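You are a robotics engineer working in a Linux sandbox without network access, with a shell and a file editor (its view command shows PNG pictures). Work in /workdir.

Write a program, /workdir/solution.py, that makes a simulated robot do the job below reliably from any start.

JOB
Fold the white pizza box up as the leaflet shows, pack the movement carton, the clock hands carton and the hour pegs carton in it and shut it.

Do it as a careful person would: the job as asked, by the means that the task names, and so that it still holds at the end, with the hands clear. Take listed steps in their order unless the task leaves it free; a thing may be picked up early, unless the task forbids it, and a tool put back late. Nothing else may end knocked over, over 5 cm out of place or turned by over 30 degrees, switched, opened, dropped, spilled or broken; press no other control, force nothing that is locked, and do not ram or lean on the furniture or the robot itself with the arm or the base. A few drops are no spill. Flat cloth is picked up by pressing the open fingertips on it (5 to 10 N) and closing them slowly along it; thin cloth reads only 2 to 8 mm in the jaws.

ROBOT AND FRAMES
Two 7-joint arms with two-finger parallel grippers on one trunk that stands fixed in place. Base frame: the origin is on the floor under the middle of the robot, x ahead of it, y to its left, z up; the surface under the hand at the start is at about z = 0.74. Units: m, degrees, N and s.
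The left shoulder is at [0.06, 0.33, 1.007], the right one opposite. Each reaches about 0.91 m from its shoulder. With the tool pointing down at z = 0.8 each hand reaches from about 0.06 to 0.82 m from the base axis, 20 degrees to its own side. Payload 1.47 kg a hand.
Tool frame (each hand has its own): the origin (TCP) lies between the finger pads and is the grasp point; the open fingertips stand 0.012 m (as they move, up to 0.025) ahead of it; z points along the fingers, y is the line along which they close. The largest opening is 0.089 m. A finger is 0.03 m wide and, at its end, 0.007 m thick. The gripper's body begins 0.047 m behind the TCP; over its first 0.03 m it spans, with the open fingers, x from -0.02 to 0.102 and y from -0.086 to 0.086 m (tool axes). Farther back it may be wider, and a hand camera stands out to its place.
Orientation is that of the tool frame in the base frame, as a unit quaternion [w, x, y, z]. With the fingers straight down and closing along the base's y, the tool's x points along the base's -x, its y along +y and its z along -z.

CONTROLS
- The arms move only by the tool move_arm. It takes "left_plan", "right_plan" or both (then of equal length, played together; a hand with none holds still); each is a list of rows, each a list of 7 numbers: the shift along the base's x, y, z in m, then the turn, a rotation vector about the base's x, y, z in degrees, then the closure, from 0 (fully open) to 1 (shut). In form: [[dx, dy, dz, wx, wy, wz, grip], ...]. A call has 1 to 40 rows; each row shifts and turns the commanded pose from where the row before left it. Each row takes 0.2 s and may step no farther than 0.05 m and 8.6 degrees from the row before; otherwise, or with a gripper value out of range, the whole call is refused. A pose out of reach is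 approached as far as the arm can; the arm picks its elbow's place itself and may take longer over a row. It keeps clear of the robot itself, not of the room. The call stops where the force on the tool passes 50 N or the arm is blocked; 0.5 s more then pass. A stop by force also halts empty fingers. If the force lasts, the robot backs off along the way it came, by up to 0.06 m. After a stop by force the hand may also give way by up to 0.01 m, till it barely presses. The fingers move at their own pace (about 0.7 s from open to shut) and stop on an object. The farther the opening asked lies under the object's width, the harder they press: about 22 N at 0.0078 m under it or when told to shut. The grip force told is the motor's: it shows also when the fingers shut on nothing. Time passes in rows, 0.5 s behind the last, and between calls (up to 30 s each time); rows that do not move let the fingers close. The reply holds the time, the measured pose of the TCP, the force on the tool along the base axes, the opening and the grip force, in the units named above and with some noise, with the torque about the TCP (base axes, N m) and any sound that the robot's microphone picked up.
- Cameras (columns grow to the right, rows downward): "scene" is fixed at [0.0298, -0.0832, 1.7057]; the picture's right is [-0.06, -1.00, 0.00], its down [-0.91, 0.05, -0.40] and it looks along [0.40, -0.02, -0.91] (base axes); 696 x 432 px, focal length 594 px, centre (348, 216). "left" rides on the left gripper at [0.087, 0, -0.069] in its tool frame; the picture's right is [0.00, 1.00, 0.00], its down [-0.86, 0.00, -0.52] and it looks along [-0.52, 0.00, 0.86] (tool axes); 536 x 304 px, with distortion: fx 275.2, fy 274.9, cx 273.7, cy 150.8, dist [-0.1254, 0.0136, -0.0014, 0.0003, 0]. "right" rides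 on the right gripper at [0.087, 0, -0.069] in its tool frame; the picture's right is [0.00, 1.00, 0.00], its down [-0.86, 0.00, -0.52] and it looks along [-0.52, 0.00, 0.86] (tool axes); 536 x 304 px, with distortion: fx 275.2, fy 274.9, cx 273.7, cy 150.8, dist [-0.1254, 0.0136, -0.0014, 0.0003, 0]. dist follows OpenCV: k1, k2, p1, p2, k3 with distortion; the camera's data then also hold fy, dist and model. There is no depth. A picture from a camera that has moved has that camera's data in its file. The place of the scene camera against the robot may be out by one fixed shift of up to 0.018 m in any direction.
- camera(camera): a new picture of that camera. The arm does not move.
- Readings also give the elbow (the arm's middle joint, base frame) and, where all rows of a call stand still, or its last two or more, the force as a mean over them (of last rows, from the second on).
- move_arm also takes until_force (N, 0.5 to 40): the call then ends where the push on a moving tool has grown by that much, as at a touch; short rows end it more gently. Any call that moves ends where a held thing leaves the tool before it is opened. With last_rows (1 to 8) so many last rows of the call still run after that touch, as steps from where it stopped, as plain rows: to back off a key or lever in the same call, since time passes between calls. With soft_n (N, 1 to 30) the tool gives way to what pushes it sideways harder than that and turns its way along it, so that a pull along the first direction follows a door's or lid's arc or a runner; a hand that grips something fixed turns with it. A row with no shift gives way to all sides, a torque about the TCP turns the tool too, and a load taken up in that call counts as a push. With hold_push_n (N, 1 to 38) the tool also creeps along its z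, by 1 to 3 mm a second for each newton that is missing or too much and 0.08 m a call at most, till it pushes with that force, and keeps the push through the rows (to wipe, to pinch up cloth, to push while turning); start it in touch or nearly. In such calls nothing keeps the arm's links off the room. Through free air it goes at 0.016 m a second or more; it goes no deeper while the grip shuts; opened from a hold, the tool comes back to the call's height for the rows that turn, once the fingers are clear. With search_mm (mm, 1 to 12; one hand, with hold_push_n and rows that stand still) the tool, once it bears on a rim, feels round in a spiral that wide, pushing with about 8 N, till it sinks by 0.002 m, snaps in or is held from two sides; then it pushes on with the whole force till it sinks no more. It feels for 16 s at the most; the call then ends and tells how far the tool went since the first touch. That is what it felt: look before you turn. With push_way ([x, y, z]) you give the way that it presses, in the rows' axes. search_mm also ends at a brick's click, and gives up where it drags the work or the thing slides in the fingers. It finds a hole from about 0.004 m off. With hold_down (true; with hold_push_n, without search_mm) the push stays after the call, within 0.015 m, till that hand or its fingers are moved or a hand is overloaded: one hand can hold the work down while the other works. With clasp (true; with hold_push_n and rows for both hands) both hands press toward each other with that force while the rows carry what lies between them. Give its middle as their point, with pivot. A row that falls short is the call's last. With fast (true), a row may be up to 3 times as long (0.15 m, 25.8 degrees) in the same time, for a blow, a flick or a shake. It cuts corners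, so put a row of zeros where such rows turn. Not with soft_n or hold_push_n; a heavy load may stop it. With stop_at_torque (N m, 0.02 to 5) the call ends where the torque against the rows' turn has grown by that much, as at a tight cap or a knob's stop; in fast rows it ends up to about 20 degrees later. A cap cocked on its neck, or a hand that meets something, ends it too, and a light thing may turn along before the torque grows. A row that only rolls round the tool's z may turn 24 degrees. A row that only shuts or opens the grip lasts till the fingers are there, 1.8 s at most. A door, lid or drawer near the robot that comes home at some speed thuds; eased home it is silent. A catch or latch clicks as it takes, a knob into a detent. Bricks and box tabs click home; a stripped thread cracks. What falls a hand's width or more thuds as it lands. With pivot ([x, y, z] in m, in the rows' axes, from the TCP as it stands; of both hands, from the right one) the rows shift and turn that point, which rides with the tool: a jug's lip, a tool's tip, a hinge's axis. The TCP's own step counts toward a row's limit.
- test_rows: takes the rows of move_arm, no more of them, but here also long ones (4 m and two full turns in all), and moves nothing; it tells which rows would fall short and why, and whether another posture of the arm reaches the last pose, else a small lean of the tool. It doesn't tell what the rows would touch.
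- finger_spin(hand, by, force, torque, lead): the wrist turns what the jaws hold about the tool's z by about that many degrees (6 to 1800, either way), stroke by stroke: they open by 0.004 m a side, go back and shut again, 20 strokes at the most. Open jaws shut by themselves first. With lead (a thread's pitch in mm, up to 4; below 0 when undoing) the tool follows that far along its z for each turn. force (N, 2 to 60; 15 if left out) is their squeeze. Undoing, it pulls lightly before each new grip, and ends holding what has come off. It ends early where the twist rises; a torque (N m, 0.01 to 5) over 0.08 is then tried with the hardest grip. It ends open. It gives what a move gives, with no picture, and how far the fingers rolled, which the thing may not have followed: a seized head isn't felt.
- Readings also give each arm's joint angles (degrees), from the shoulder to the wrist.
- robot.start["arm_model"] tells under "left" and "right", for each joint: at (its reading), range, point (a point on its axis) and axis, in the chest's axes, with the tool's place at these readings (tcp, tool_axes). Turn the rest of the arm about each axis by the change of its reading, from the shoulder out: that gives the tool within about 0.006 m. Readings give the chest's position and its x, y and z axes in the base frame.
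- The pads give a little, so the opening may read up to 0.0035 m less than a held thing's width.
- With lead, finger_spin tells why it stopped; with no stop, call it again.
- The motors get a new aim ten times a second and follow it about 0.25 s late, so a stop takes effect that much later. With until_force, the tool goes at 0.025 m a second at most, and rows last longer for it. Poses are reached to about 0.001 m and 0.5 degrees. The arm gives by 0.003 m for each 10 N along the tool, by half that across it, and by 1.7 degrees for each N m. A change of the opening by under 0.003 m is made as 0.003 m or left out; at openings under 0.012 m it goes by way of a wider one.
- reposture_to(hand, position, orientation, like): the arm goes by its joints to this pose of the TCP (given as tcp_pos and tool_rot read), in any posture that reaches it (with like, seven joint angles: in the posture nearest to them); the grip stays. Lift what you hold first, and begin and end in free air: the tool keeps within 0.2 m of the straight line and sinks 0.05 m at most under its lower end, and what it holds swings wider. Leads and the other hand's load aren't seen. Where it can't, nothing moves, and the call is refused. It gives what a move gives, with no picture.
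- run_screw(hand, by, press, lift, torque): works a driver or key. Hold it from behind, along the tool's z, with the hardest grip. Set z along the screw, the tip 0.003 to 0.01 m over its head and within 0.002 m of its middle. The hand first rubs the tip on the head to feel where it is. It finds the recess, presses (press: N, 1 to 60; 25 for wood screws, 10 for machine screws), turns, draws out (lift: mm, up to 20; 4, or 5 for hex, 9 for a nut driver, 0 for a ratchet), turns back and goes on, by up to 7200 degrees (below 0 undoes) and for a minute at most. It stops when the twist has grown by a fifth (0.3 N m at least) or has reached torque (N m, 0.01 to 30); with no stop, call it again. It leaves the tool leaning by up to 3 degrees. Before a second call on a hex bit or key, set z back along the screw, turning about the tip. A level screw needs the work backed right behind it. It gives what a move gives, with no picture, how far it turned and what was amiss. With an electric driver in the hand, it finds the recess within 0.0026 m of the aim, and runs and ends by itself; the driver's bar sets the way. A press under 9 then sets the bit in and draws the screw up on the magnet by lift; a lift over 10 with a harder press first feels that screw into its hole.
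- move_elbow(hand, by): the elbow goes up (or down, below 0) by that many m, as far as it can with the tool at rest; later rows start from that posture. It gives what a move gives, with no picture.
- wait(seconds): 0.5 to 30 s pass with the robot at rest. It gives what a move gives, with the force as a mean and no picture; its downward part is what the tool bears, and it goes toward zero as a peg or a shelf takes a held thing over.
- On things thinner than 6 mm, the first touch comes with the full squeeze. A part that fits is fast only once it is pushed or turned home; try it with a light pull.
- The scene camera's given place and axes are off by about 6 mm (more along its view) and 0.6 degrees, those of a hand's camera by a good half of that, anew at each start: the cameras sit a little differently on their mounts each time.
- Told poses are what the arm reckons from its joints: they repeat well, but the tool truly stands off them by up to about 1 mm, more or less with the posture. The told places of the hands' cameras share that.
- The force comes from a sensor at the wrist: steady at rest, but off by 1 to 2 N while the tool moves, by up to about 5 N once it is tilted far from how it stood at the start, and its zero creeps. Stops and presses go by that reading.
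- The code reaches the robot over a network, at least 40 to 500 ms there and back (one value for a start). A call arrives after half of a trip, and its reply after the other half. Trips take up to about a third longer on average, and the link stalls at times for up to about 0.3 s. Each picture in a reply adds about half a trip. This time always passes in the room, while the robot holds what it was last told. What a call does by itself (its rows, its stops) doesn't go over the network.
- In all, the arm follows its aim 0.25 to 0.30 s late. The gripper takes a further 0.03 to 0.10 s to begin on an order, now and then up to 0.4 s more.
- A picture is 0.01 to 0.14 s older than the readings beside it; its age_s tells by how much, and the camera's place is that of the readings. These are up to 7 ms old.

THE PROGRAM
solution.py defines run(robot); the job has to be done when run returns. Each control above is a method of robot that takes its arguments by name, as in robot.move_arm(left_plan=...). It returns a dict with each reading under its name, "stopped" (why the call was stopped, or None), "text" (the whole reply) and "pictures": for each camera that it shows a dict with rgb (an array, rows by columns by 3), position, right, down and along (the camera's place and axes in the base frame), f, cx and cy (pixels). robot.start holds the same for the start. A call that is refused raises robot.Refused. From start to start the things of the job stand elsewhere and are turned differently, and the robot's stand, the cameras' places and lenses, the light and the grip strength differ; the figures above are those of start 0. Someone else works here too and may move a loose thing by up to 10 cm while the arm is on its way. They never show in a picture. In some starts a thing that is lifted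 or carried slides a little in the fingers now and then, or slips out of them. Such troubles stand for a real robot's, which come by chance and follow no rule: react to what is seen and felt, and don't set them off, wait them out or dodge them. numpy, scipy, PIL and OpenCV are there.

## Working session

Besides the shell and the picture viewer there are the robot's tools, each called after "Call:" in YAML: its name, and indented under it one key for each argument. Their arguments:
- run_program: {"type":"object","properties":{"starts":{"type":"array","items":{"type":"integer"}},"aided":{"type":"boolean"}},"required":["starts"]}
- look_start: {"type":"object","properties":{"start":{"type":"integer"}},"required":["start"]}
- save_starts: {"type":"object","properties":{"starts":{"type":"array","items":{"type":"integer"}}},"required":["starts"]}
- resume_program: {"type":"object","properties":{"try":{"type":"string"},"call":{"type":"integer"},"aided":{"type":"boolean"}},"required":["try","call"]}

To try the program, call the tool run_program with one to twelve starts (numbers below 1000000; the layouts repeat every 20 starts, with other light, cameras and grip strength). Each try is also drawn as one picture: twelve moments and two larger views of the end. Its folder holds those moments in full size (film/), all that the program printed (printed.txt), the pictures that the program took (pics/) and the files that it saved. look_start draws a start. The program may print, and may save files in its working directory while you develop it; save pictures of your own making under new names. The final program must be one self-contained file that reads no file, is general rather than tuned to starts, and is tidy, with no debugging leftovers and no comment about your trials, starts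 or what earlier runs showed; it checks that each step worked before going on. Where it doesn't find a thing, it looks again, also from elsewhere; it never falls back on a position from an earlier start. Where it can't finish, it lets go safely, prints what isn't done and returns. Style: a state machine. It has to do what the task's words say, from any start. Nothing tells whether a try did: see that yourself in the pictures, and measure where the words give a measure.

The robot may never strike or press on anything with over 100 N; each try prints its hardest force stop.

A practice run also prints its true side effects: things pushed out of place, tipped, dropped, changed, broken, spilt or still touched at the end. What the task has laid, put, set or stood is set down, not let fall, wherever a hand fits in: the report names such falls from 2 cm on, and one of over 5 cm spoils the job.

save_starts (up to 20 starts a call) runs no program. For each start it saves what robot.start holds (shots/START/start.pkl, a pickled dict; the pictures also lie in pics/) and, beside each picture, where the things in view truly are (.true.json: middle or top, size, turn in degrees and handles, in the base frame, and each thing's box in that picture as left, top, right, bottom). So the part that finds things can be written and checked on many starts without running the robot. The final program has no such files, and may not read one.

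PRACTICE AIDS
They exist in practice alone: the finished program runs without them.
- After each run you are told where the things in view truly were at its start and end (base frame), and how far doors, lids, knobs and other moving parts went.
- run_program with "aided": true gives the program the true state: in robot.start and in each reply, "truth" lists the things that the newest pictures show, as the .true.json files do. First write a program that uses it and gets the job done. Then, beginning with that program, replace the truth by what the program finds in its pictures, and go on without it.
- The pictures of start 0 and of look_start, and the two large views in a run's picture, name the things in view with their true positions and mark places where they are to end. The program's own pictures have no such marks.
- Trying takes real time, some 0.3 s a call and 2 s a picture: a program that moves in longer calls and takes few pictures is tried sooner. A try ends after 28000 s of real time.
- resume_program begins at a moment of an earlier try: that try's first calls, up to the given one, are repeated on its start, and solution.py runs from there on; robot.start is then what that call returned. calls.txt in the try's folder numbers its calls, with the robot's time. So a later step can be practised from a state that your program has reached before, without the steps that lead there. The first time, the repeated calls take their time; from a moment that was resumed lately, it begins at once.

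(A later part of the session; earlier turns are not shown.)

```bash
cd /workdir; ls; wc -l src/*; cat src/a_geometry.py src/b_box.py src/c_arm.py
```

```text
dev
pics
runs
shots
solution.py
src
start0
v
  123 src/a_geometry.py
  113 src/b_box.py
   53 src/c_arm.py
  181 src/d_vision.py
  154 src/e_scene.py
  139 src/f_hand.py
  156 src/g_plan.py
  312 src/h_folds.py
 1231 total
"""Fold the pizza box as its leaflet shows, pack the three cartons in it and shut it.

Lengths are in mm, angles in degrees, forces in N. World axes are the robot's base axes with
z = 0 on the table. Box axes start under the middle of the box's base: x points to the far
side, y to the front wall. A place is (x, y, yaw) on the table.
"""
import itertools
import math
import re
from collections import namedtuple

import cv2
import numpy as np
from scipy.optimize import least_squares
from scipy.spatial.transform import Rotation

X, Y, Z = np.eye(3)
TABLE = np.array([0.0, 0.0, 740.0])
FULL_OPENING = 88.8


class Trouble(Exception):
    """A step did not go as meant; the hands back off and look again."""


class GiveUp(Exception):
    """The job cannot be finished."""


# ---------------------------------------------------------------- geometry

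def vec(*values):
    return np.array(values, float)


def unit(a):
    return a / (np.linalg.norm(a, axis=-1, keepdims=True) + 1e-12)


def dot(a, b):
    return np.sum(a * b, axis=-1)


def cos(angle):
    return math.cos(math.radians(angle))


def sin(angle):
    return math.sin(math.radians(angle))


def wrap(angle, period=360):
    return (angle + period / 2) % period - period / 2


def heading(angle):
    return vec(cos(angle), sin(angle), 0)


def ramp(x, xs, ys):
    return float(np.interp(x, xs, ys))


def turn(axis, angle):
    """Rotation matrix about a unit axis."""
    k = np.array([[0, -axis[2], axis[1]], [axis[2], 0, -axis[0]], [-axis[1], axis[0], 0]])
    return np.eye(3) + sin(angle) * k + (1 - cos(angle)) * k @ k


def turn_by(rotation_vector):
    return turn(unit(rotation_vector), np.linalg.norm(rotation_vector))


def turn_of(matrix):
    return Rotation.from_matrix(matrix).as_rotvec(degrees=True)


def to_world(place, points):
    return points @ turn(Z, place[2]).T + vec(place[0], place[1], 0)


def to_local(place, points):
    return (points - vec(place[0], place[1], 0)) @ turn(Z, place[2])


def finger_reach(opening):
    """How far the fingertips stand ahead of the TCP: the fingers swing on 55 mm links."""
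    return np.sqrt(55 ** 2 - (opening / 2 - 9) ** 2) - 29.9


def tool_axes(camera, toward=X, lean=0):
    """Fingers down with the camera on the given side, then the wrist leant toward a side."""
    upright = np.column_stack([camera, np.cross(-Z, camera), -Z])
    return turn(np.cross(Z, toward), lean) @ upright


class Pose(namedtuple("Pose", "tcp axes opening")):
    """Where a hand is aimed, and how wide its fingers are asked to be."""

    @classmethod
    def of_tip(cls, at, axes, opening, point=(0, 0, 0)):
        """The pose that puts a point of the fingertips' plane (tool axes) at a spot."""
        return cls(vec(*at) - axes @ (vec(*point) + Z * finger_reach(opening)), axes, opening)

    def tip(self, point=(0, 0, 0)):
        return self.tcp + self.axes @ (vec(*point) + Z * finger_reach(self.opening))

    def shifted(self, by):
        return self._replace(tcp=self.tcp + by)

    def opened(self, opening):
        return self._replace(opening=opening)

    def turned(self, rotation, point):
        return Pose.of_tip(self.tip(point), rotation @ self.axes, self.opening, point)

    def in_world(self, place):
        return Pose(to_world(place, self.tcp), turn(Z, place[2]) @ self.axes, self.opening)

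    def in_local(self, place):
        return Pose(to_local(place, self.tcp), turn(Z, -place[2]) @ self.axes, self.opening)


# ---------------------------------------------------------------- the box's shape

HALF_CARD = 1.5
Panel = namedtuple("Panel", "parent hinge out outline cuts")


def make_panels():
    """Panels of the flat blank, parents first. An outline is convex; its first edge is the
    hinge, and cuts lists the edges that are cut rather than creased."""
    panels = {}

    def add(name, parent, out, outline, cuts):
        points = np.array([(x, y, HALF_CARD) for x, y in outline])
        panels[name] = Panel(parent, (points[0] + points[1]) / 2, out, points, cuts)

    def strip(y0, half0, y1, half1):
        return [(-half0, y0), (half0, y0), (half1, y1), (-half1, y1)]

    add("base", None, Y, strip(-91.6, 96.5, 91.5, 96.5), ())
    add("front wall", "base", Y, strip(91.5, 96.5, 140.5, 96.5), (1, 3))
    add("wall top", "front wall", Y, strip(140.5, 94.3, 147.6, 94.3), ())
    add("inner wall", "wall top", Y, strip(147.6, 93.8, 192.8, 91), (1, 2, 3))
    add("back wall", "base", -Y, strip(-91.6, 96.5, -140.7, 96.5), (1, 3))
    add("lid", "back wall", -Y, strip(-140.7, 92, -314, 92), ())
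    add("flap", "lid", -Y, strip(-314, 86, -354, 75), (1, 2, 3))
    for side, s in (("far", 1), ("near", -1)):
        def mirrored(*outline):
            return [(s * x, y) for x, y in outline]
        add(f"{side} side", "base", s * X,
            mirrored((96.5, -88), (96.5, 88), (145.5, 88), (145.5, -88)), (2,))
        add(f"{side} front ear", f"{side} side", Y,
            mirrored((99, 88), (143.4, 88), (143.4, 129), (134, 146.7), (99, 146.7)), (1, 2, 3, 4))
        add(f"{side} back ear", f"{side} side", -Y,
            mirrored((99, -88), (143.4, -88), (143.4, -129), (134, -146.7), (99, -146.7)),
            (1, 2, 3, 4))
        add(f"{side} wing", "lid", s * X,
            mirrored((92, -148), (92, -307), (131.4, -292), (131.4, -191), (120, -170), (107, -155)),
            (1, 2, 3, 4, 5))
    return panels


PANELS = make_panels()
NAMES = list(PANELS)


def outline_tables():
    """Each panel's edges as half planes, and evenly spread sample points along them."""
    most = max(len(panel.outline) for panel in PANELS.values())
    normals, limits = np.zeros((len(NAMES), most, 3)), np.full((len(NAMES), most), 1e6)
    samples = []
    for i, panel in enumerate(PANELS.values()):
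        for k, (a, b) in enumerate(zip(panel.outline, np.roll(panel.outline, -1, 0))):
            out = unit(np.cross(b - a, Z))
            out *= np.sign(out @ (a - panel.outline.mean(0)))
            normals[i, k], limits[i, k] = out, out @ a
            count = int(np.linalg.norm(b - a) / 6)
            samples += [(i, a + (b - a) * j / count, out, k in panel.cuts) for j in range(1, count)]
    panels, points, outs, cuts = map(np.array, zip(*samples))
    tabs = (points[:, 1] > 192) & (abs(abs(points[:, 0]) - 53) < 17)
    return normals, limits, panels, points + np.outer(tabs, 3.2 * Y), outs, cuts


EDGE_NORMALS, EDGE_LIMITS, SAMPLE_PANEL, SAMPLE_POINT, SAMPLE_OUT, SAMPLE_CUT = outline_tables()


class Box:
    """The box as it is believed to be: its place and the angle of each crease."""

    def __init__(self, place, angles=None):
        self.place = vec(*place)
        self.angles = dict.fromkeys(NAMES[1:], 0.0) | (angles or {})

    def but(self, angles=(), place=None):
        return Box(self.place if place is None else place, self.angles | dict(angles))

    def frames(self):
        """Per panel, the turn and shift that take flat blank coordinates to the world."""
        frames = {"base": (turn(Z, self.place[2]), vec(*self.place[:2], 0))}
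        for name, angle in self.angles.items():
            panel = PANELS[name]
            axes, origin = frames[panel.parent]
            fold = turn(np.cross(panel.out, Z), angle)
            frames[name] = (axes @ fold, origin + axes @ (panel.hinge - fold @ panel.hinge))
        return tuple(map(np.array, zip(*frames.values())))

    def points(self, panels=SAMPLE_PANEL, flat=SAMPLE_POINT):
        axes, origins = self.frames()
        return np.einsum("nij,nj->ni", axes[panels], flat) + origins[panels]

    def outlines(self):
        return [panel.outline @ axes.T + origin
                for panel, axes, origin in zip(PANELS.values(), *self.frames())]

    def hits(self, eye, targets, grow=0.0):
        """For each ray and panel, how far beyond its target the ray meets the panel (or inf)."""
        axes, origins = self.frames()
        start = np.einsum("pji,pj->pi", axes, eye - origins)[:, None]
        ways = unit(targets - eye) @ axes
        far = (HALF_CARD - start[..., 2]) / (ways[..., 2] + 1e-9)
        spots = start + far[..., None] * ways
        inside = (spots @ EDGE_NORMALS.transpose(0, 2, 1) < EDGE_LIMITS[:, None] + grow).all(-1)
        return np.where(inside & (far > 0), far - np.linalg.norm(targets - eye, axis=1), np.inf).T

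    def distance(self, points):
        """Roughly how far each point is from the nearest panel that stands up."""
        axes, origins = self.frames()
        standing = [outline[:, 2].max() > 12 for outline in self.outlines()]
        flat = (points.reshape(1, -1, 3) - origins[:, None]) @ axes
        beside = (flat @ EDGE_NORMALS.transpose(0, 2, 1) - EDGE_LIMITS[:, None]).max(-1).clip(0)
        gaps = np.hypot(beside, flat[..., 2] - HALF_CARD)[standing]
        return gaps.min(0, initial=1e3).reshape(points.shape[:-1])


# ---------------------------------------------------------------- the arms' shape and reach

UPPER_ARM, FOREARM, FOREARM_BEND = 297.7, 351.1, 12.75
WRIST_BACK, WRIST_ASIDE = 247, 76
HAND_BALLS = np.array([(0, 28, -92, 38), (0, -28, -92, 38), (0, 0, -135, 44), (0, 0, -185, 44),
                       (0, 0, -235, 48), (90, 0, -80, 30), (55, 0, -120, 24)], float)
FINGER_BALLS = np.array([(4, -8, 17), (6, -30, 18), (18, -55, 18), (18, -78, 20)], float)
RADII = np.concatenate([FINGER_BALLS[:, 2], FINGER_BALLS[:, 2], HAND_BALLS[:, 3],
                        [54, 46, 46, 48, 52, 56, 62]])
FINGERS, CAMERA_BALL, HAND = 8, 13, 15


def arm_posture(shoulder, tcp, axes):
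    """Wrist and elbow of an arm with its elbow up, the roll of its last joint, and the mm by
    which the arm is from being stretched, folded up or bent too far at the wrist."""
    along = axes[..., 2]
    back = tcp - WRIST_BACK * along
    across = unit(np.cross(Z, back - shoulder))
    aside = unit(np.cross(across, along))
    wrist = back + WRIST_ASIDE * aside
    span = np.linalg.norm(wrist - shoulder, axis=-1)
    way = unit(wrist - shoulder)
    ahead = np.clip((span ** 2 + UPPER_ARM ** 2 - FOREARM ** 2) / (2 * span), -UPPER_ARM, UPPER_ARM)
    up = unit(Z - way * way[..., 2:])
    elbow = shoulder + way * ahead[..., None] + up * np.sqrt(UPPER_ARM ** 2 - ahead ** 2)[..., None]
    forearm = unit(wrist - elbow)
    bend = np.degrees(np.arctan2(-dot(forearm, aside), dot(forearm, along))) + FOREARM_BEND
    roll = np.degrees(np.arctan2(-dot(aside, axes[..., 1]), -dot(aside, axes[..., 0])))
    slack = np.minimum.reduce([UPPER_ARM + FOREARM - 8 - span, span - 160, 2 * (145 - abs(roll)),
                               2 * (bend + 25), np.linalg.norm((wrist - shoulder)[..., :2], axis=-1) - 140])
    return wrist, elbow, roll, slack


def arm_balls(tcp, axes, opening, wrist, elbow):
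    """Centres of the balls (see RADII) that stand for fingers, hand, camera and forearm."""
    opening = np.asarray(opening, float)[..., None]
    aside, ahead = opening / 2 + FINGER_BALLS[:, 0], finger_reach(opening) + FINGER_BALLS[:, 1]
    fingers = [np.stack([0 * aside, s * aside, ahead], -1) for s in (1, -1)]
    hand = np.broadcast_to(HAND_BALLS[:, :3], opening.shape[:-1] + (len(HAND_BALLS), 3))
    local = np.concatenate([*fingers, hand], -2)
    shares = np.linspace(0, 1, len(RADII) - HAND)[:, None]
    forearm = wrist[..., None, :] * (1 - shares) + elbow[..., None, :] * shares
    return np.concatenate([tcp[..., None, :] + local @ np.swapaxes(axes, -1, -2), forearm], -2)


def arm_gap(balls, others):
    """Least gap between two arms, for every pairing of their postures."""
    a, b = balls.reshape(-1, 3), others.reshape(-1, 3)
    squares = dot(a, a)[:, None] + dot(b, b) - 2 * a @ b.T
    gaps = np.sqrt(squares.clip(0)).reshape(-1, len(RADII), len(b) // len(RADII), len(RADII))
    return (gaps - RADII[:, None, None] - RADII).min((1, 3))
```

```bash
cd /workdir; cat src/d_vision.py src/e_scene.py
```

```text
# ---------------------------------------------------------------- pictures

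WOOD = vec(1, 0.81, 0.62)


class View:
    """One picture of a hand camera. All pictures of that camera share its mount: its error
    against the hand (a shift and a turn in camera axes), then the arm's error in x and y."""

    def __init__(self, picture, mount, balls):
        self.rgb = picture["rgb"].astype(np.float32)
        self.mount = mount
        self.position = vec(*picture["position"]) * 1000 - TABLE
        self.axes = np.array([picture[key] for key in ("right", "down", "along")])
        self.focal = vec(picture["f"], picture.get("fy", picture["f"]))
        self.centre = vec(picture["cx"], picture["cy"])
        self.dist = vec(*picture.get("dist", [0] * 5))
        self.clear = self.clear_of(balls)
        self.red = self.rgb[..., 0].copy()
        self.rgb /= self.colour_cast()
        self.pale = self.rgb[..., 2] - np.float32(WOOD[2]) * self.red

    def colour_cast(self):
        """The colour of white in this picture, judged by the wood, which is its brownest part."""
        lit = self.rgb[(self.red > 50) & (self.clear > 0)][::7]
        shares = lit[:, 1:] / lit[:, :1]
        brown = shares[(shares[:, 1] < 0.76) & (shares[:, 0] > 0.65) & (shares[:, 0] < 0.92)]
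        wood = np.median(brown, 0) if len(brown) > 300 else WOOD[1:]
        return np.float32([1, *(wood / WOOD[1:])])

    def clear_of(self, balls):
        """1 where the robot does not stand in the picture."""
        height, width = self.rgb.shape[:2]
        pixels = np.mgrid[1.5:width:4, 1.5:height:4].T
        rays = unit(self.rays(pixels.reshape(-1, 2)))
        offsets, radii = balls[:, :3] - self.position, balls[:, 3]
        ahead = rays @ offsets.T
        outside = np.linalg.norm(offsets, axis=1) > radii + 5
        hidden = ((dot(offsets, offsets) - ahead ** 2 < radii ** 2) & (ahead > 0) & outside).any(1)
        small = cv2.erode((~hidden).reshape(pixels.shape[:2]).astype(np.float32), np.ones((3, 3)))
        clear = cv2.resize(small, (width, height), interpolation=cv2.INTER_NEAREST)
        clear[:4] = clear[-4:] = clear[:, :4] = clear[:, -4:] = 0
        return clear

    @property
    def eye(self):
        return self.position + self.mount[:3] @ self.axes + vec(*self.mount[6:], 0)

    def rays(self, pixels):
        flat = cv2.undistortPoints(((pixels - self.centre) / self.focal)[:, None], np.eye(3), self.dist)
        return np.column_stack([flat[:, 0], np.ones(len(pixels))]) @ turn_by(self.mount[3:6]) @ self.axes

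    def project(self, points):
        """Pixels of world points; those far outside the view come out far outside the picture."""
        seen = (points - self.eye) @ (turn_by(self.mount[3:6]) @ self.axes).T
        depth = np.maximum(seen[..., 2], 1e-3)
        x, y = np.clip(seen[..., 0] / depth, -1.8, 1.8), np.clip(seen[..., 1] / depth, -1.8, 1.8)
        k1, k2, p1, p2, k3 = self.dist
        r2 = x * x + y * y
        gain = np.where(r2 < 3, 1 + k1 * r2 + k2 * r2 ** 2 + k3 * r2 ** 3, 2)
        return self.centre + self.focal * np.stack(
            [x * gain + 2 * p1 * x * y + p2 * (r2 + 2 * x * x),
             y * gain + p1 * (r2 + 2 * y * y) + 2 * p2 * x * y], -1)


def sample(image, pixels):
    """Values of an image at a table of pixels; 0 outside."""
    if not pixels.size:
        return np.zeros(pixels.shape[:-1] + image.shape[2:])
    return cv2.remap(image, pixels.astype(np.float32), None, cv2.INTER_LINEAR)


# ---------------------------------------------------------------- fitting the box to pictures

Edges = namedtuple("Edges", "panels flat pixels normals")


def expected_edges(view, box):
    """Points of the box's outline where this view should show white card next to brown: cut
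    edges, and creases against the table. Normals point from the white to the brown."""
    axes = box.frames()[0][SAMPLE_PANEL]
    face, out = axes[:, :, 2], np.einsum("nij,nj->ni", axes, SAMPLE_OUT)
    sight = box.points() - view.eye
    pixel = np.linalg.norm(sight, axis=1) / view.focal[0]
    sight = unit(sight)
    across = unit(np.cross(sight, np.cross(face, out)))
    cut_shows = SAMPLE_CUT & (dot(out, sight) < 0) & (abs(dot(face, across)) * 2 * HALF_CARD > 1.5 * pixel)
    toward_eye = -np.sign(dot(face, sight))
    rows = np.concatenate([np.arange(len(face)), np.flatnonzero(cut_shows)])
    sides = np.concatenate([toward_eye, -toward_eye[cut_shows]])
    panels, cut_shows, across, pixel = SAMPLE_PANEL[rows], cut_shows[rows], across[rows], pixel[rows, None]
    flat = SAMPLE_POINT[rows] + Z * HALF_CARD * sides[:, None]
    points = box.points(panels, flat)
    brown = across * np.sign(np.where(cut_shows, -sides * dot(face[rows], across),
                                      dot(out[rows], across)))[:, None]
    pixels = view.project(points)
    keep = sample(view.clear, pixels[None])[0] > 0.99
    panels, flat, points, pixels, brown, pixel, cut_shows = (
        a[keep] for a in (panels, flat, points, pixels, brown, pixel, cut_shows))
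    blocked = box.hits(view.eye, points, grow=2)
    blocked[np.arange(len(panels)), panels] = np.inf
    keep = ((blocked.min(1) > -1) & np.isfinite(box.hits(view.eye, points - brown * 4 * pixel).min(1))
            & (cut_shows | np.isinf(box.hits(view.eye, points + brown * 4 * pixel).min(1))))
    tangents = view.project(points + np.cross(brown, unit(points - view.eye))) - pixels
    normals = unit(tangents[:, ::-1] * (1, -1))
    normals *= np.sign(dot(normals, view.project(points + brown) - pixels))[:, None]
    return Edges(panels[keep], flat[keep], pixels[keep], normals[keep])


def match_edges(view, edges, reach):
    """How many pixels along its normal each expected edge is seen, and whether it is seen."""
    steps = np.arange(-reach - 3, reach + 3.25, 0.5)
    lines = edges.pixels[:, None] + steps[:, None] * edges.normals[:, None]
    aside = (edges.normals[:, ::-1] * (1.5, -1.5))[:, None]
    pale = sum(sample(view.pale, lines + k * aside) for k in (-1, 0, 1)) / 3
    white = sum(pale[:, k:len(steps) - 10 + k] for k in range(4)) / 4
    brown = sum(pale[:, 10 - k:len(steps) - k] for k in range(4)) / 4
    steps, rows = steps[5:-5], np.arange(len(lines))
    drop = (white - brown) * (sample(view.clear, lines[:, 5:-5]) > 0.99)
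    best = (drop * np.exp(-0.5 * (steps / (reach + 1)) ** 2))[:, 1:-1].argmax(1) + 1
    before, peak, after = (drop[rows, best + k] for k in (-1, 0, 1))
    finer = np.clip((after - before) / np.maximum(2 * (2 * peak - before - after), 1e-3), -1, 1)
    red = sample(view.red, lines)[rows, best]
    seen = (peak > 3 + 0.08 * red) & (peak > 0.35 * white[rows, best]) & (peak >= 0.97 * np.maximum(before, after))
    return steps[best] + 0.5 * finer, seen


def edge_tally(views, box, reach=1.5):
    """Per panel, how many edge points the views should show and how many they do."""
    expected, found = np.zeros((2, len(NAMES)))
    for view in views:
        edges = expected_edges(view, box)
        np.add.at(expected, edges.panels, 1)
        np.add.at(found, edges.panels, match_edges(view, edges, reach)[1])
    return expected, found


def fit_box(views, box, doubts, reaches=(12, 7, 4, 2.5, 2.5), drift=30, mounts=()):
    """The box that fits the views best, and how unsure its place and angles remain. doubts says
    by how many degrees creases may differ from the belief, drift by how many mm the place may.
    Given mounts are fitted too."""
    names = list(doubts)
    known = 3 + len(names)
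    prior = np.concatenate([box.place, [box.angles[name] for name in names], np.zeros(8 * len(mounts))])
    sigma = np.concatenate([[drift, drift, drift / 3], list(doubts.values()), [4, 4, 6, 0.4, 0.4, 0.4, 1, 1] * len(mounts)])
    values = np.concatenate([prior[:known], *mounts])

    def guess(values):
        for mount, part in zip(mounts, values[known:].reshape(-1, 8)):
            mount[:] = part
        return box.but(zip(names, values[3:known]), values[:3])

    def misses(values):
        trial = guess(values)
        return np.concatenate([dot(view.project(trial.points(edges.panels, edges.flat)) - edges.pixels,
                                   edges.normals) - offsets for view, edges, offsets in matches])

    for reach in reaches:
        matches = []
        for view in views:
            edges = expected_edges(view, guess(values))
            offsets, seen = match_edges(view, edges, reach)
            matches.append((view, Edges(*(a[seen] for a in edges)), offsets[seen]))
        miss = misses(values)
        slopes = np.column_stack([(misses(values + 0.01 * e) - miss) / 0.01 for e in np.eye(len(values))])
        step = np.zeros(len(values))
        for scale in (reach, reach / 2, reach / 4, reach / 4):
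            weights = 0.2 / (1 + ((miss + slopes @ step) / max(scale, 0.7)) ** 2) ** 2
            stiffness = (slopes.T * weights) @ slopes + np.diag(sigma ** -2.0)
            step = np.linalg.solve(stiffness, (prior - values) / sigma ** 2 - (slopes.T * weights) @ miss)
        values = values + step
    spread = np.sqrt(np.diag(np.linalg.inv(stiffness)))
    return guess(values), dict(zip(["x", "y", "yaw", *names], spread))


def agreement(views, box):
    """Grows with every expected edge that the views show and falls with every one they lack."""
    expected, found = edge_tally(views, box, 2.5)
    return found.sum() - 0.4 * expected.sum()


# ---------------------------------------------------------------- the table and what is on it

CELL = 4.0
MAP_CORNER = vec(60, -900)
MAP_POINTS = np.dstack([*np.mgrid[60:1000:CELL, -900:700:CELL], np.zeros((235, 400))])
LEAFLET_HALF, LEAFLET_HEIGHT, LEAFLET_DEPTH, LEAFLET_LEAN = 210, 265, 195, 27
CLUTTER_HEIGHT = 36


def cells(points):
    """Map pixels (column, row) of world points."""
    return ((points[..., :2] - MAP_CORNER) / CELL)[..., ::-1]


def table_map(views):
    """Seen from above: 1 where something lies, -1 where any view shows bare wood, else 0."""
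    wood, seen = np.zeros((2, *MAP_POINTS.shape[:2]), bool)
    for view in views:
        pixels = view.project(MAP_POINTS)
        clear, rgb = sample(view.clear, pixels) > 0.99, sample(view.rgb, pixels)
        red, green = rgb[..., 0], rgb[..., 1]
        wood |= clear & (sample(view.pale, pixels) < 0.17 * red) & (green > 0.7 * red) & (red > 25)
        seen |= clear
    return np.where(wood, -1, seen).astype(np.float32)


def near_edge(covered):
    """The x at which the wood begins."""
    wood = (covered[:, abs(MAP_POINTS[0, :, 1]) < 500] < 0).mean(1)
    begins = np.convolve(wood, np.repeat([1, -1], 8), "valid")[:90].argmax() + 7.5
    return MAP_CORNER[0] + CELL * begins


def stencil(outlines, shape, shift=0):
    mask = np.zeros(shape, np.uint8)
    for outline in outlines:
        corners = np.round((cells(outline) + shift) * 16).astype(np.int32)
        cv2.fillConvexPoly(mask, cv2.convexHull(corners), 1, shift=4)
    return mask


def best_place(covered, outlines, yaws, unknown=()):
    """Score (up to 2) and place at which outlines fit the map best: covered inside, bare
    around. Nothing counts within the unknown outlines."""
    half = int(max(np.linalg.norm(outline[:, :2], axis=1).max() for outline in outlines) / CELL) + 6
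    padded, shape = np.pad(covered, half), (2 * half + 1,) * 2
    shift = half - cells(np.zeros(3))
    best = (-np.inf, None)
    for yaw in yaws:
        inside, left_out = (stencil([to_world((0, 0, yaw), outline) for outline in group], shape, shift)
                            for group in (outlines, unknown))
        around = cv2.dilate(inside, np.ones((9, 9))) & ~inside & ~left_out
        pattern = (inside / inside.sum() - around / around.sum()).astype(np.float32)
        _, score, _, (column, row) = cv2.minMaxLoc(cv2.matchTemplate(padded, pattern, cv2.TM_CCORR))
        if score > best[0]:
            best = (score, vec(*MAP_POINTS[row, column, :2], wrap(yaw)))
    return best


def rectangle(x0, x1, half):
    return np.array([(x0, -half, 0), (x1, -half, 0), (x1, half, 0), (x0, half, 0)], float)


def find_box(views, box):
    """The box, folded as believed, wherever it lies now; None if it is not in the views."""
    covered = table_map(views)
    covered[MAP_POINTS[..., 0] < near_edge(covered)] = 0
    score, place = best_place(covered, box.but(place=(0, 0, 0)).outlines(), range(0, 360, 3))
    return box.but(place=place) if score > 1.1 else None


class Surroundings:
    """What hands and box have to keep clear of: table edge, leaflet and low things."""

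    def __init__(self, views, box):
        covered = table_map(views)
        self.edge = near_edge(covered)
        own = cv2.dilate(stencil(box.outlines(), covered.shape), np.ones((5, 5))) > 0
        covered[own | (MAP_POINTS[..., 0] < self.edge + 8)] = -1
        score, self.leaflet = best_place(covered, [rectangle(0, 40, LEAFLET_HALF)], np.arange(-30, 31, 1.5),
                                         unknown=[rectangle(20, 80, LEAFLET_HALF + 40)])
        if score < 1.3:
            raise Trouble("the leaflet is not in view")
        clutter = cv2.morphologyEx((covered > 0).astype(np.uint8), cv2.MORPH_OPEN, np.ones((3, 3)))
        clutter = cv2.morphologyEx(clutter, cv2.MORPH_CLOSE, np.ones((13, 13)))
        self.free = CELL * (cv2.distanceTransform(1 - clutter, cv2.DIST_L2, 5) - 0.5)

    def room(self, points):
        """How far points are from the leaflet and from the low things."""
        depth, aside, height = np.moveaxis(to_local(self.leaflet, points), -1, 0)
        face = height * sin(LEAFLET_LEAN) - depth * cos(LEAFLET_LEAN)
        beyond = np.stack([face, abs(aside) - LEAFLET_HALF, height - LEAFLET_HEIGHT, depth - LEAFLET_DEPTH])
        leaflet = np.linalg.norm(beyond.clip(0), axis=0) + np.minimum(beyond.max(0), 0)
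        column, row = np.moveaxis(np.round(cells(points)).astype(int), -1, 0)
        free = self.free[row.clip(0, self.free.shape[0] - 1), column.clip(0, self.free.shape[1] - 1)]
        return leaflet, np.hypot(free.clip(0), (height - CLUTTER_HEIGHT).clip(0))


# ---------------------------------------------------------------- the cartons

Carton = namedtuple("Carton", "name size channel spot")
CARTONS = [Carton("clock hands carton", vec(105, 32, 16), 0, vec(-57, -2, 3)),
           Carton("hour pegs carton", vec(75, 42, 18), 1, vec(28, -36, 3)),
           Carton("movement carton", vec(58, 58, 22), 2, vec(28, 39, 3))]
Sighting = namedtuple("Sighting", "place floor misfit")
WAYS_ROUND = np.array([heading(angle)[:2] for angle in range(0, 360, 10)])


def carton_corners(carton, place, floor):
    corners = np.array(list(itertools.product((-0.5, 0.5), (-0.5, 0.5), (0, 1)))) * carton.size
    return to_world(place, corners) + floor * Z


def carton_outlines(view, carton):
    """Outlines (pixels) of the whole patches of the carton's colour that carry a pale label."""
    rgb = cv2.GaussianBlur(view.rgb, (0, 0), 0.7) + 3
    red, green, blue = np.moveaxis(rgb, -1, 0)
    mask = [(red > 1.5 * green) & (red > 1.5 * blue),
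            (green > 1.18 * red) & (green > 1.11 * blue),
            (blue > 1.3 * red) & (blue > 1.13 * green)][carton.channel] & (rgb.max(-1) > 22)
    mask = cv2.morphologyEx(mask.astype(np.uint8), cv2.MORPH_CLOSE, np.ones((3, 3)))
    outlines = []
    for contour in cv2.findContours(mask, cv2.RETR_EXTERNAL, cv2.CHAIN_APPROX_SIMPLE)[0]:
        hull = cv2.convexHull(contour)
        inside = cv2.fillConvexPoly(np.zeros_like(mask), hull, 1) > 0
        if inside.sum() > 300 and view.clear[inside].min() > 0:
            label = inside & (mask == 0) & (rgb.min(-1) > 0.6 * rgb.max(-1))
            if label.sum() > 0.12 * inside.sum():
                outlines.append(hull[:, 0].astype(float))
    return outlines


def fit_carton(view, carton, outline, floor):
    """Where the carton lies flat on a floor of that height if the outline is its own."""
    reaches = (outline @ WAYS_ROUND.T).max(0) + 0.5
    rays = view.rays(outline)
    seen = view.eye + rays * ((floor + 0.6 * carton.size[2] - view.eye[2]) / rays[:, 2:])
    (x, y), (length, width), yaw = cv2.minAreaRect(seen[:, :2].astype(np.float32))

    def misses(values):
        corners, blur = view.project(carton_corners(carton, values[:3], floor)), values[3]
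        return np.append((corners @ WAYS_ROUND.T).max(0) - reaches - blur, 3 * (blur - 0.7))

    fit = least_squares(misses, [x, y, yaw + 90 * (width > length), 0.7], loss="soft_l1")
    return Sighting(fit.x[:3], floor, np.sqrt(np.mean(fit.fun ** 2)))


def find_carton(views, carton, floors=(0, 3, 12)):
    """The best sighting of a carton lying flat, or None."""
    sightings = [fit_carton(view, carton, outline, floor) for view in views
                 for outline in carton_outlines(view, carton) for floor in floors]
    return min((s for s in sightings if s.misfit < 2.5), key=lambda s: s.misfit, default=None)
```

```bash
cd /workdir; cat src/f_hand.py src/g_plan.py
```

```text
# ---------------------------------------------------------------- moving a hand

JOINT_STIFFNESS = vec(1500, 1500, 1000, 1000, 1000, 800, 800)
TOOL_GIVE = vec(0.15, 0.15, 0.3)


class Hand:
    """One arm. play() takes poses in world axes; everything else is in the box's axes."""

    def __init__(self, job, name):
        self.job, self.name = job, name
        self.model = job.robot.start["arm_model"][name]
        self.chest = vec(*job.robot.start["chest position"]) * 1000 - TABLE
        self.shoulder = self.chest + vec(*self.model["point"][1]) * 1000
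        self.mount = np.zeros(8)
        self.opening = min(self.told.opening, FULL_OPENING)
        self.holding = False

    def reading(self, key):
        return np.array(self.job.reply[f"{self.name}_{key}"], float)

    @property
    def told(self):
        axes = Rotation.from_quat(np.roll(self.reading("tool_rot"), -1)).as_matrix()
        return Pose(self.reading("tcp_pos") * 1000 - TABLE, axes, float(self.reading("width")) * 1000)

    @property
    def now(self):
        return self.told.shifted(vec(*self.mount[6:], 0))

    def joints(self):
        """A point on each joint's axis and that axis, as the arm stands."""
        axes, origin, points, ways = np.eye(3), self.chest, [], []
        for angle, at, point, axis in zip(self.reading("joint angles"), self.model["at"],
                                          np.array(self.model["point"]) * 1000, unit(np.array(self.model["axis"]))):
            points.append(axes @ point + origin)
            ways.append(axes @ axis)
            axes = axes @ turn(axis, angle - at)
            origin = points[-1] - axes @ point
        return np.array(points), np.array(ways)

    def balls(self):
        points = self.joints()[0]
        return arm_balls(*self.now, points[5], points[3])

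    def roll(self):
        aside = (self.joints()[0][5] - self.now.tcp) @ self.now.axes
        return math.degrees(math.atan2(-aside[1], -aside[0]))

    def compliance(self):
        """The mm that the tool gives for each N on it, in world axes."""
        points, ways = self.joints()
        levers, axes = np.cross(ways, self.now.tip() - points).T, self.now.axes
        return 1.05 * ((levers / JOINT_STIFFNESS) @ levers.T / 1000 + (axes * TOOL_GIVE) @ axes.T)

    def world_aim(self):
        """The commanded pose: where the tool would stand if nothing pushed it."""
        force = self.reading("force")
        bend = self.compliance() @ force if np.linalg.norm(force) > 1.6 else 0
        return self.now.shifted(-bend).opened(self.opening)

    def play(self, poses, step=40, swing=8, start=None, carrying=False, **options):
        """Move through poses in rows of at most step mm and swing degrees, as steps from start if
        that is given. True if the move ended at a touch that was asked for."""
        last, rows = start or self.world_aim(), []
        for pose in poses:
            shift, rotation = pose.tcp - last.tcp, turn_of(pose.axes @ last.axes.T)
            count = max(1, math.ceil(max(np.linalg.norm(shift) / step, np.linalg.norm(rotation) / swing) - 1e-6))
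            grip = np.clip(1 - pose.opening / FULL_OPENING, 0, 1)
            rows += [[*map(float, [*shift / count / 1000, *rotation / count, grip])]] * count
            last = pose
        self.opening, self.holding = last.opening, options.get("hold_down", False)
        while rows:
            reply = self.job.call("move_arm", **{f"{self.name}_plan": rows[:40]}, **options)
            stopped = reply["stopped"] or ""
            for key in reply:
                if "out of reach" in key:
                    raise Trouble(f"the {self.name} hand fell short in {reply[key]}")
            if "as was asked" in stopped:
                return True
            if stopped and (carrying or "left the tool" not in stopped):
                raise Trouble(stopped)
            rows = rows[int(re.search(r"row (\d+)", stopped).group(1)) if stopped else 40:]
        return False

    @property
    def place(self):
        return self.job.box.place

    @property
    def pose(self):
        return self.now.in_local(self.place)

    @property
    def aim(self):
        return self.world_aim().in_local(self.place)

    @property
    def force(self):
        return self.reading("force") @ turn(Z, self.place[2])

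    def give(self, force):
        axes = turn(Z, self.place[2])
        return axes.T @ self.compliance() @ axes @ force

    def move(self, poses, start=None, push=None, **options):
        """Move through poses; with push, the hand also creeps on till it pushes with that force."""
        if push is not None:
            options.update(hold_push_n=float(np.linalg.norm(push)),
                           push_way=[*map(float, turn(Z, self.place[2]) @ unit(push))])
        return self.play([pose.in_world(self.place) for pose in poses],
                         start=start and start.in_world(self.place), **options)

    def shift(self, by, **options):
        return self.move([self.aim.shifted(by)], **options)

    def lower_to(self, pose):
        """Come down to a pose that should be in free air, ready to stop on anything in the way."""
        if self.move([pose], step=10, until_force=6):
            raise Trouble(f"the {self.name} hand met something on its way down")

    def touch_down(self, depth, force=3, step=3, **options):
        if not self.shift(-depth * Z, step=step, until_force=force, **options):
            raise Trouble(f"the {self.name} hand felt nothing under it")

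    def hold(self, pose, force):
        """Press the box down with the fingertips and keep pressing."""
        self.move([pose.shifted(62 * Z)])
        self.lower_to(pose.shifted(12 * Z))
        self.touch_down(20, step=4)
        way = -unit(self.give(Z))
        self.move([self.aim] * 4, push=-force * way[2] * way, hold_down=True)

    def view(self):
        picture = self.job.robot.camera(camera=self.name)["pictures"][self.name]
        balls = np.vstack([np.column_stack([hand.balls(), RADII]) for hand in self.job.hands])
        return View(picture, self.mount, balls)


# ---------------------------------------------------------------- choosing hands, places and routes

AMPLE = 24
HOVER = 125
Choice = namedtuple("Choice", "hand poses cost detail")
Plan = namedtuple("Plan", "score margin place work hold")


def raised(pose, height=HOVER):
    return pose.shifted(Z * max(0, height - pose.tip()[2]))


def sweep(start, goal, twist):
    """Poses from start to goal that roll about the tool's axis by about that twist."""
    tilt = np.cross(start.axes[:, 2], goal.axes[:, 2])
    angle = math.degrees(math.atan2(np.linalg.norm(tilt), start.axes[:, 2] @ goal.axes[:, 2]))
    rest = (turn(unit(tilt), angle) @ start.axes).T @ goal.axes
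    twist += wrap(math.degrees(math.atan2(rest[1, 0], rest[0, 0])) - twist)
    count = math.ceil(max(np.linalg.norm(goal.tcp - start.tcp) / 45, math.hypot(angle, twist) / 7.9, 1))
    return [Pose(start.tcp + (goal.tcp - start.tcp) * share,
                 turn(unit(tilt), angle * share) @ start.axes @ turn(Z, twist * share), goal.opening)
            for share in np.arange(1, count + 1) / count]


class Planner:
    """Judges poses by their margin: the mm by which they keep clear of limits and obstacles."""

    def __init__(self, job):
        self.job = job

    def margins(self, hand, poses, places=np.zeros((1, 3)), lenient=0):
        """For poses in box axes, at each place of the box: margins, and the arm's balls."""
        turns = np.array([turn(Z, yaw) for yaw in places[:, 2]])
        tcps, axes, openings = map(np.array, zip(*poses))
        tcps = tcps @ turns.transpose(0, 2, 1) + (places * (1, 1, 0))[:, None]
        axes = turns[:, None] @ axes
        wrist, elbow, _, slack = arm_posture(hand.shoulder, tcps, axes)
        balls = arm_balls(tcps, axes, np.broadcast_to(openings, slack.shape), wrist, elbow)
        gaps = [np.linalg.norm((balls - other.shoulder)[..., :2], axis=-1) - 65 for other in self.job.hands]
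        gaps = [np.where(np.arange(len(RADII)) < HAND, gap, 1e3) for gap in gaps]
        if self.job.around:
            leaflet, low = self.job.around.room(balls)
            on_table = np.where(balls[..., 2] < 15, balls[..., 0] - self.job.around.edge + 20, 1e3)
            gaps += [leaflet, low + 14, on_table]
        return np.minimum(slack + lenient, (np.minimum.reduce(gaps) - RADII).min(-1)), balls

    def margins_of(self, choices, places):
        return np.column_stack([self.margins(c.hand, c.poses, places)[0].min(1) for c in choices])

    def best_at(self, place, works, holds):
        """The best way to work, and to hold with the other hand, with the box at this place."""
        best = Plan(-np.inf, -np.inf, place, None, None)
        for worker in self.job.hands:
            options = [hold for hold in holds if hold.hand is not worker]
            if options:
                poses = [pose for hold in options for pose in hold.poses]
                held, held_balls = self.margins(options[0].hand, poses, place[None])
                held, costs = held.reshape(len(options), -1).min(1), vec(*(hold.cost for hold in options))
                held_balls = held_balls.reshape(len(options), -1, len(RADII), 3)
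            for work in (work for work in works if work.hand is worker):
                margin, balls = self.margins(worker, work.poses, place[None])
                margin, hold, cost = min(margin.min(), AMPLE), None, work.cost
                if holds:
                    useful = np.flatnonzero(np.minimum(held, margin) - costs - cost > best.score) if options else []
                    if not len(useful):
                        continue
                    gaps = arm_gap(held_balls[useful], balls).reshape(len(useful), -1).min(1)
                    both = np.minimum(np.minimum(held[useful], gaps), margin)
                    k = (both - costs[useful]).argmax()
                    margin, hold, cost = both[k], options[useful[k]], cost + costs[useful[k]]
                if margin - cost > best.score:
                    best = Plan(margin - cost, margin, place, work, hold)
        return best

    def free_places(self):
        """Places to which the box can slide straight without meeting anything or tipping."""
        box, around = self.job.box, self.job.around
        outline = box.but(place=(0, 0, 0)).points()[::3]

        def room(place):
            leaflet, low = around.room(to_world(place, outline))
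            return min(leaflet.min(), low.min())

        least = min(room(box.place) - 1, 6)
        places = []
        for place in itertools.product(np.arange(110, 310, 15) + around.edge, range(-380, 60, 20), range(-24, 25, 8)):
            change = place - box.place
            change[2] = wrap(change[2])
            if (to_world(place, -140 * Y)[0] > around.edge + 90 and room(place) > 12
                    and all(room(box.place + share * change) > least for share in (0.1, 0.25, 0.5, 0.75))):
                places.append(place)
        return np.array(places).reshape(-1, 3)

    def best(self, works, holds):
        """The best plan, with the box where it lies if that is good enough."""
        here = self.job.box.place
        best = self.best_at(here, works, holds)
        places = self.free_places() if best.margin < 12 else []
        if len(places):
            trouble = 6 + np.linalg.norm((places - here) * (1, 1, 3), axis=1) / 40
            bounds = (self.margins_of(works, places).clip(max=AMPLE) - [w.cost for w in works]).max(1) - trouble
            for i in np.argsort(-bounds)[:250]:
                if bounds[i] <= best.score:
                    break
                plan = self.best_at(places[i], works, holds)
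                if plan.score - trouble[i] > best.score:
                    best = plan._replace(score=plan.score - trouble[i])
        return best

    def route(self, hand, start, roll, goal, other_balls):
        """Margin and poses of the best way from start to goal, high over the box."""
        tallest = max(outline[:, 2].max() for outline in self.job.box.outlines()) if self.job.box else 0
        height = max(HOVER - 15, tallest + 40)
        first, last = raised(start, height), raised(goal, height)
        twist = roll - arm_posture(hand.shoulder, *last[:2])[2]
        side = np.sign(hand.shoulder[1])
        routes = [sweep(first, last, twist)]
        for via in (vec(400, last.tcp[1], height + 70), vec(420, side * 300, height + 90)):
            there = first._replace(tcp=via)
            swung = arm_posture(hand.shoulder, *there[:2])[2] - arm_posture(hand.shoulder, *first[:2])[2]
            twist = roll + wrap(swung) - arm_posture(hand.shoulder, via, last.axes)[2]
            turned = last._replace(tcp=via)
            routes.append(sweep(first, there, 0) + sweep(there, turned, twist) + sweep(turned, last, 0))
        judged = []
        for cost, poses in enumerate(routes):
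            poses = [first] * (first.tcp[2] > start.tcp[2] + 1) + poses + [goal]
            margins, balls = self.margins(hand, poses, lenient=30)
            margin = min(margins.min(), arm_gap(balls, other_balls).min(), AMPLE)
            judged.append((margin - 5 * cost, poses))
        return max(judged, key=lambda entry: entry[0])

    def routes(self, goals):
        """Moves, one hand at a time, that bring hands to their goals (world axes); a hand that is
        in the way goes aside first."""
        left, right = self.job.hands
        rests = {hand: self.job.rest_pose(hand) for hand in self.job.hands if not hand.holding}
        best = (-np.inf, [])
        for aside in ([], [left], [right], [left, right], [right, left]):
            if best[0] > 10 or any(hand not in rests for hand in aside):
                continue
            for order in itertools.permutations(goals):
                state = {hand: (hand.world_aim(), hand.roll(), hand.balls()) for hand in self.job.hands}
                score, moves = AMPLE, []
                for hand, goal in [(hand, rests[hand]) for hand in aside] + [(hand, goals[hand]) for hand in order]:
                    margin, poses = self.route(hand, *state[hand][:2], goal, state[right if hand is left else left][2])
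                    wrist, elbow, roll, _ = arm_posture(hand.shoulder, *goal[:2])
                    state[hand] = (goal, roll, arm_balls(*goal, wrist, elbow))
                    score = min(score, margin)
                    moves.append((hand, poses))
                if score - 2 * len(aside) > best[0]:
                    best = (score - 2 * len(aside), moves)
        if best[0] < -30:
            raise Trouble("there is no clear way for the hands")
        return best[1]
```

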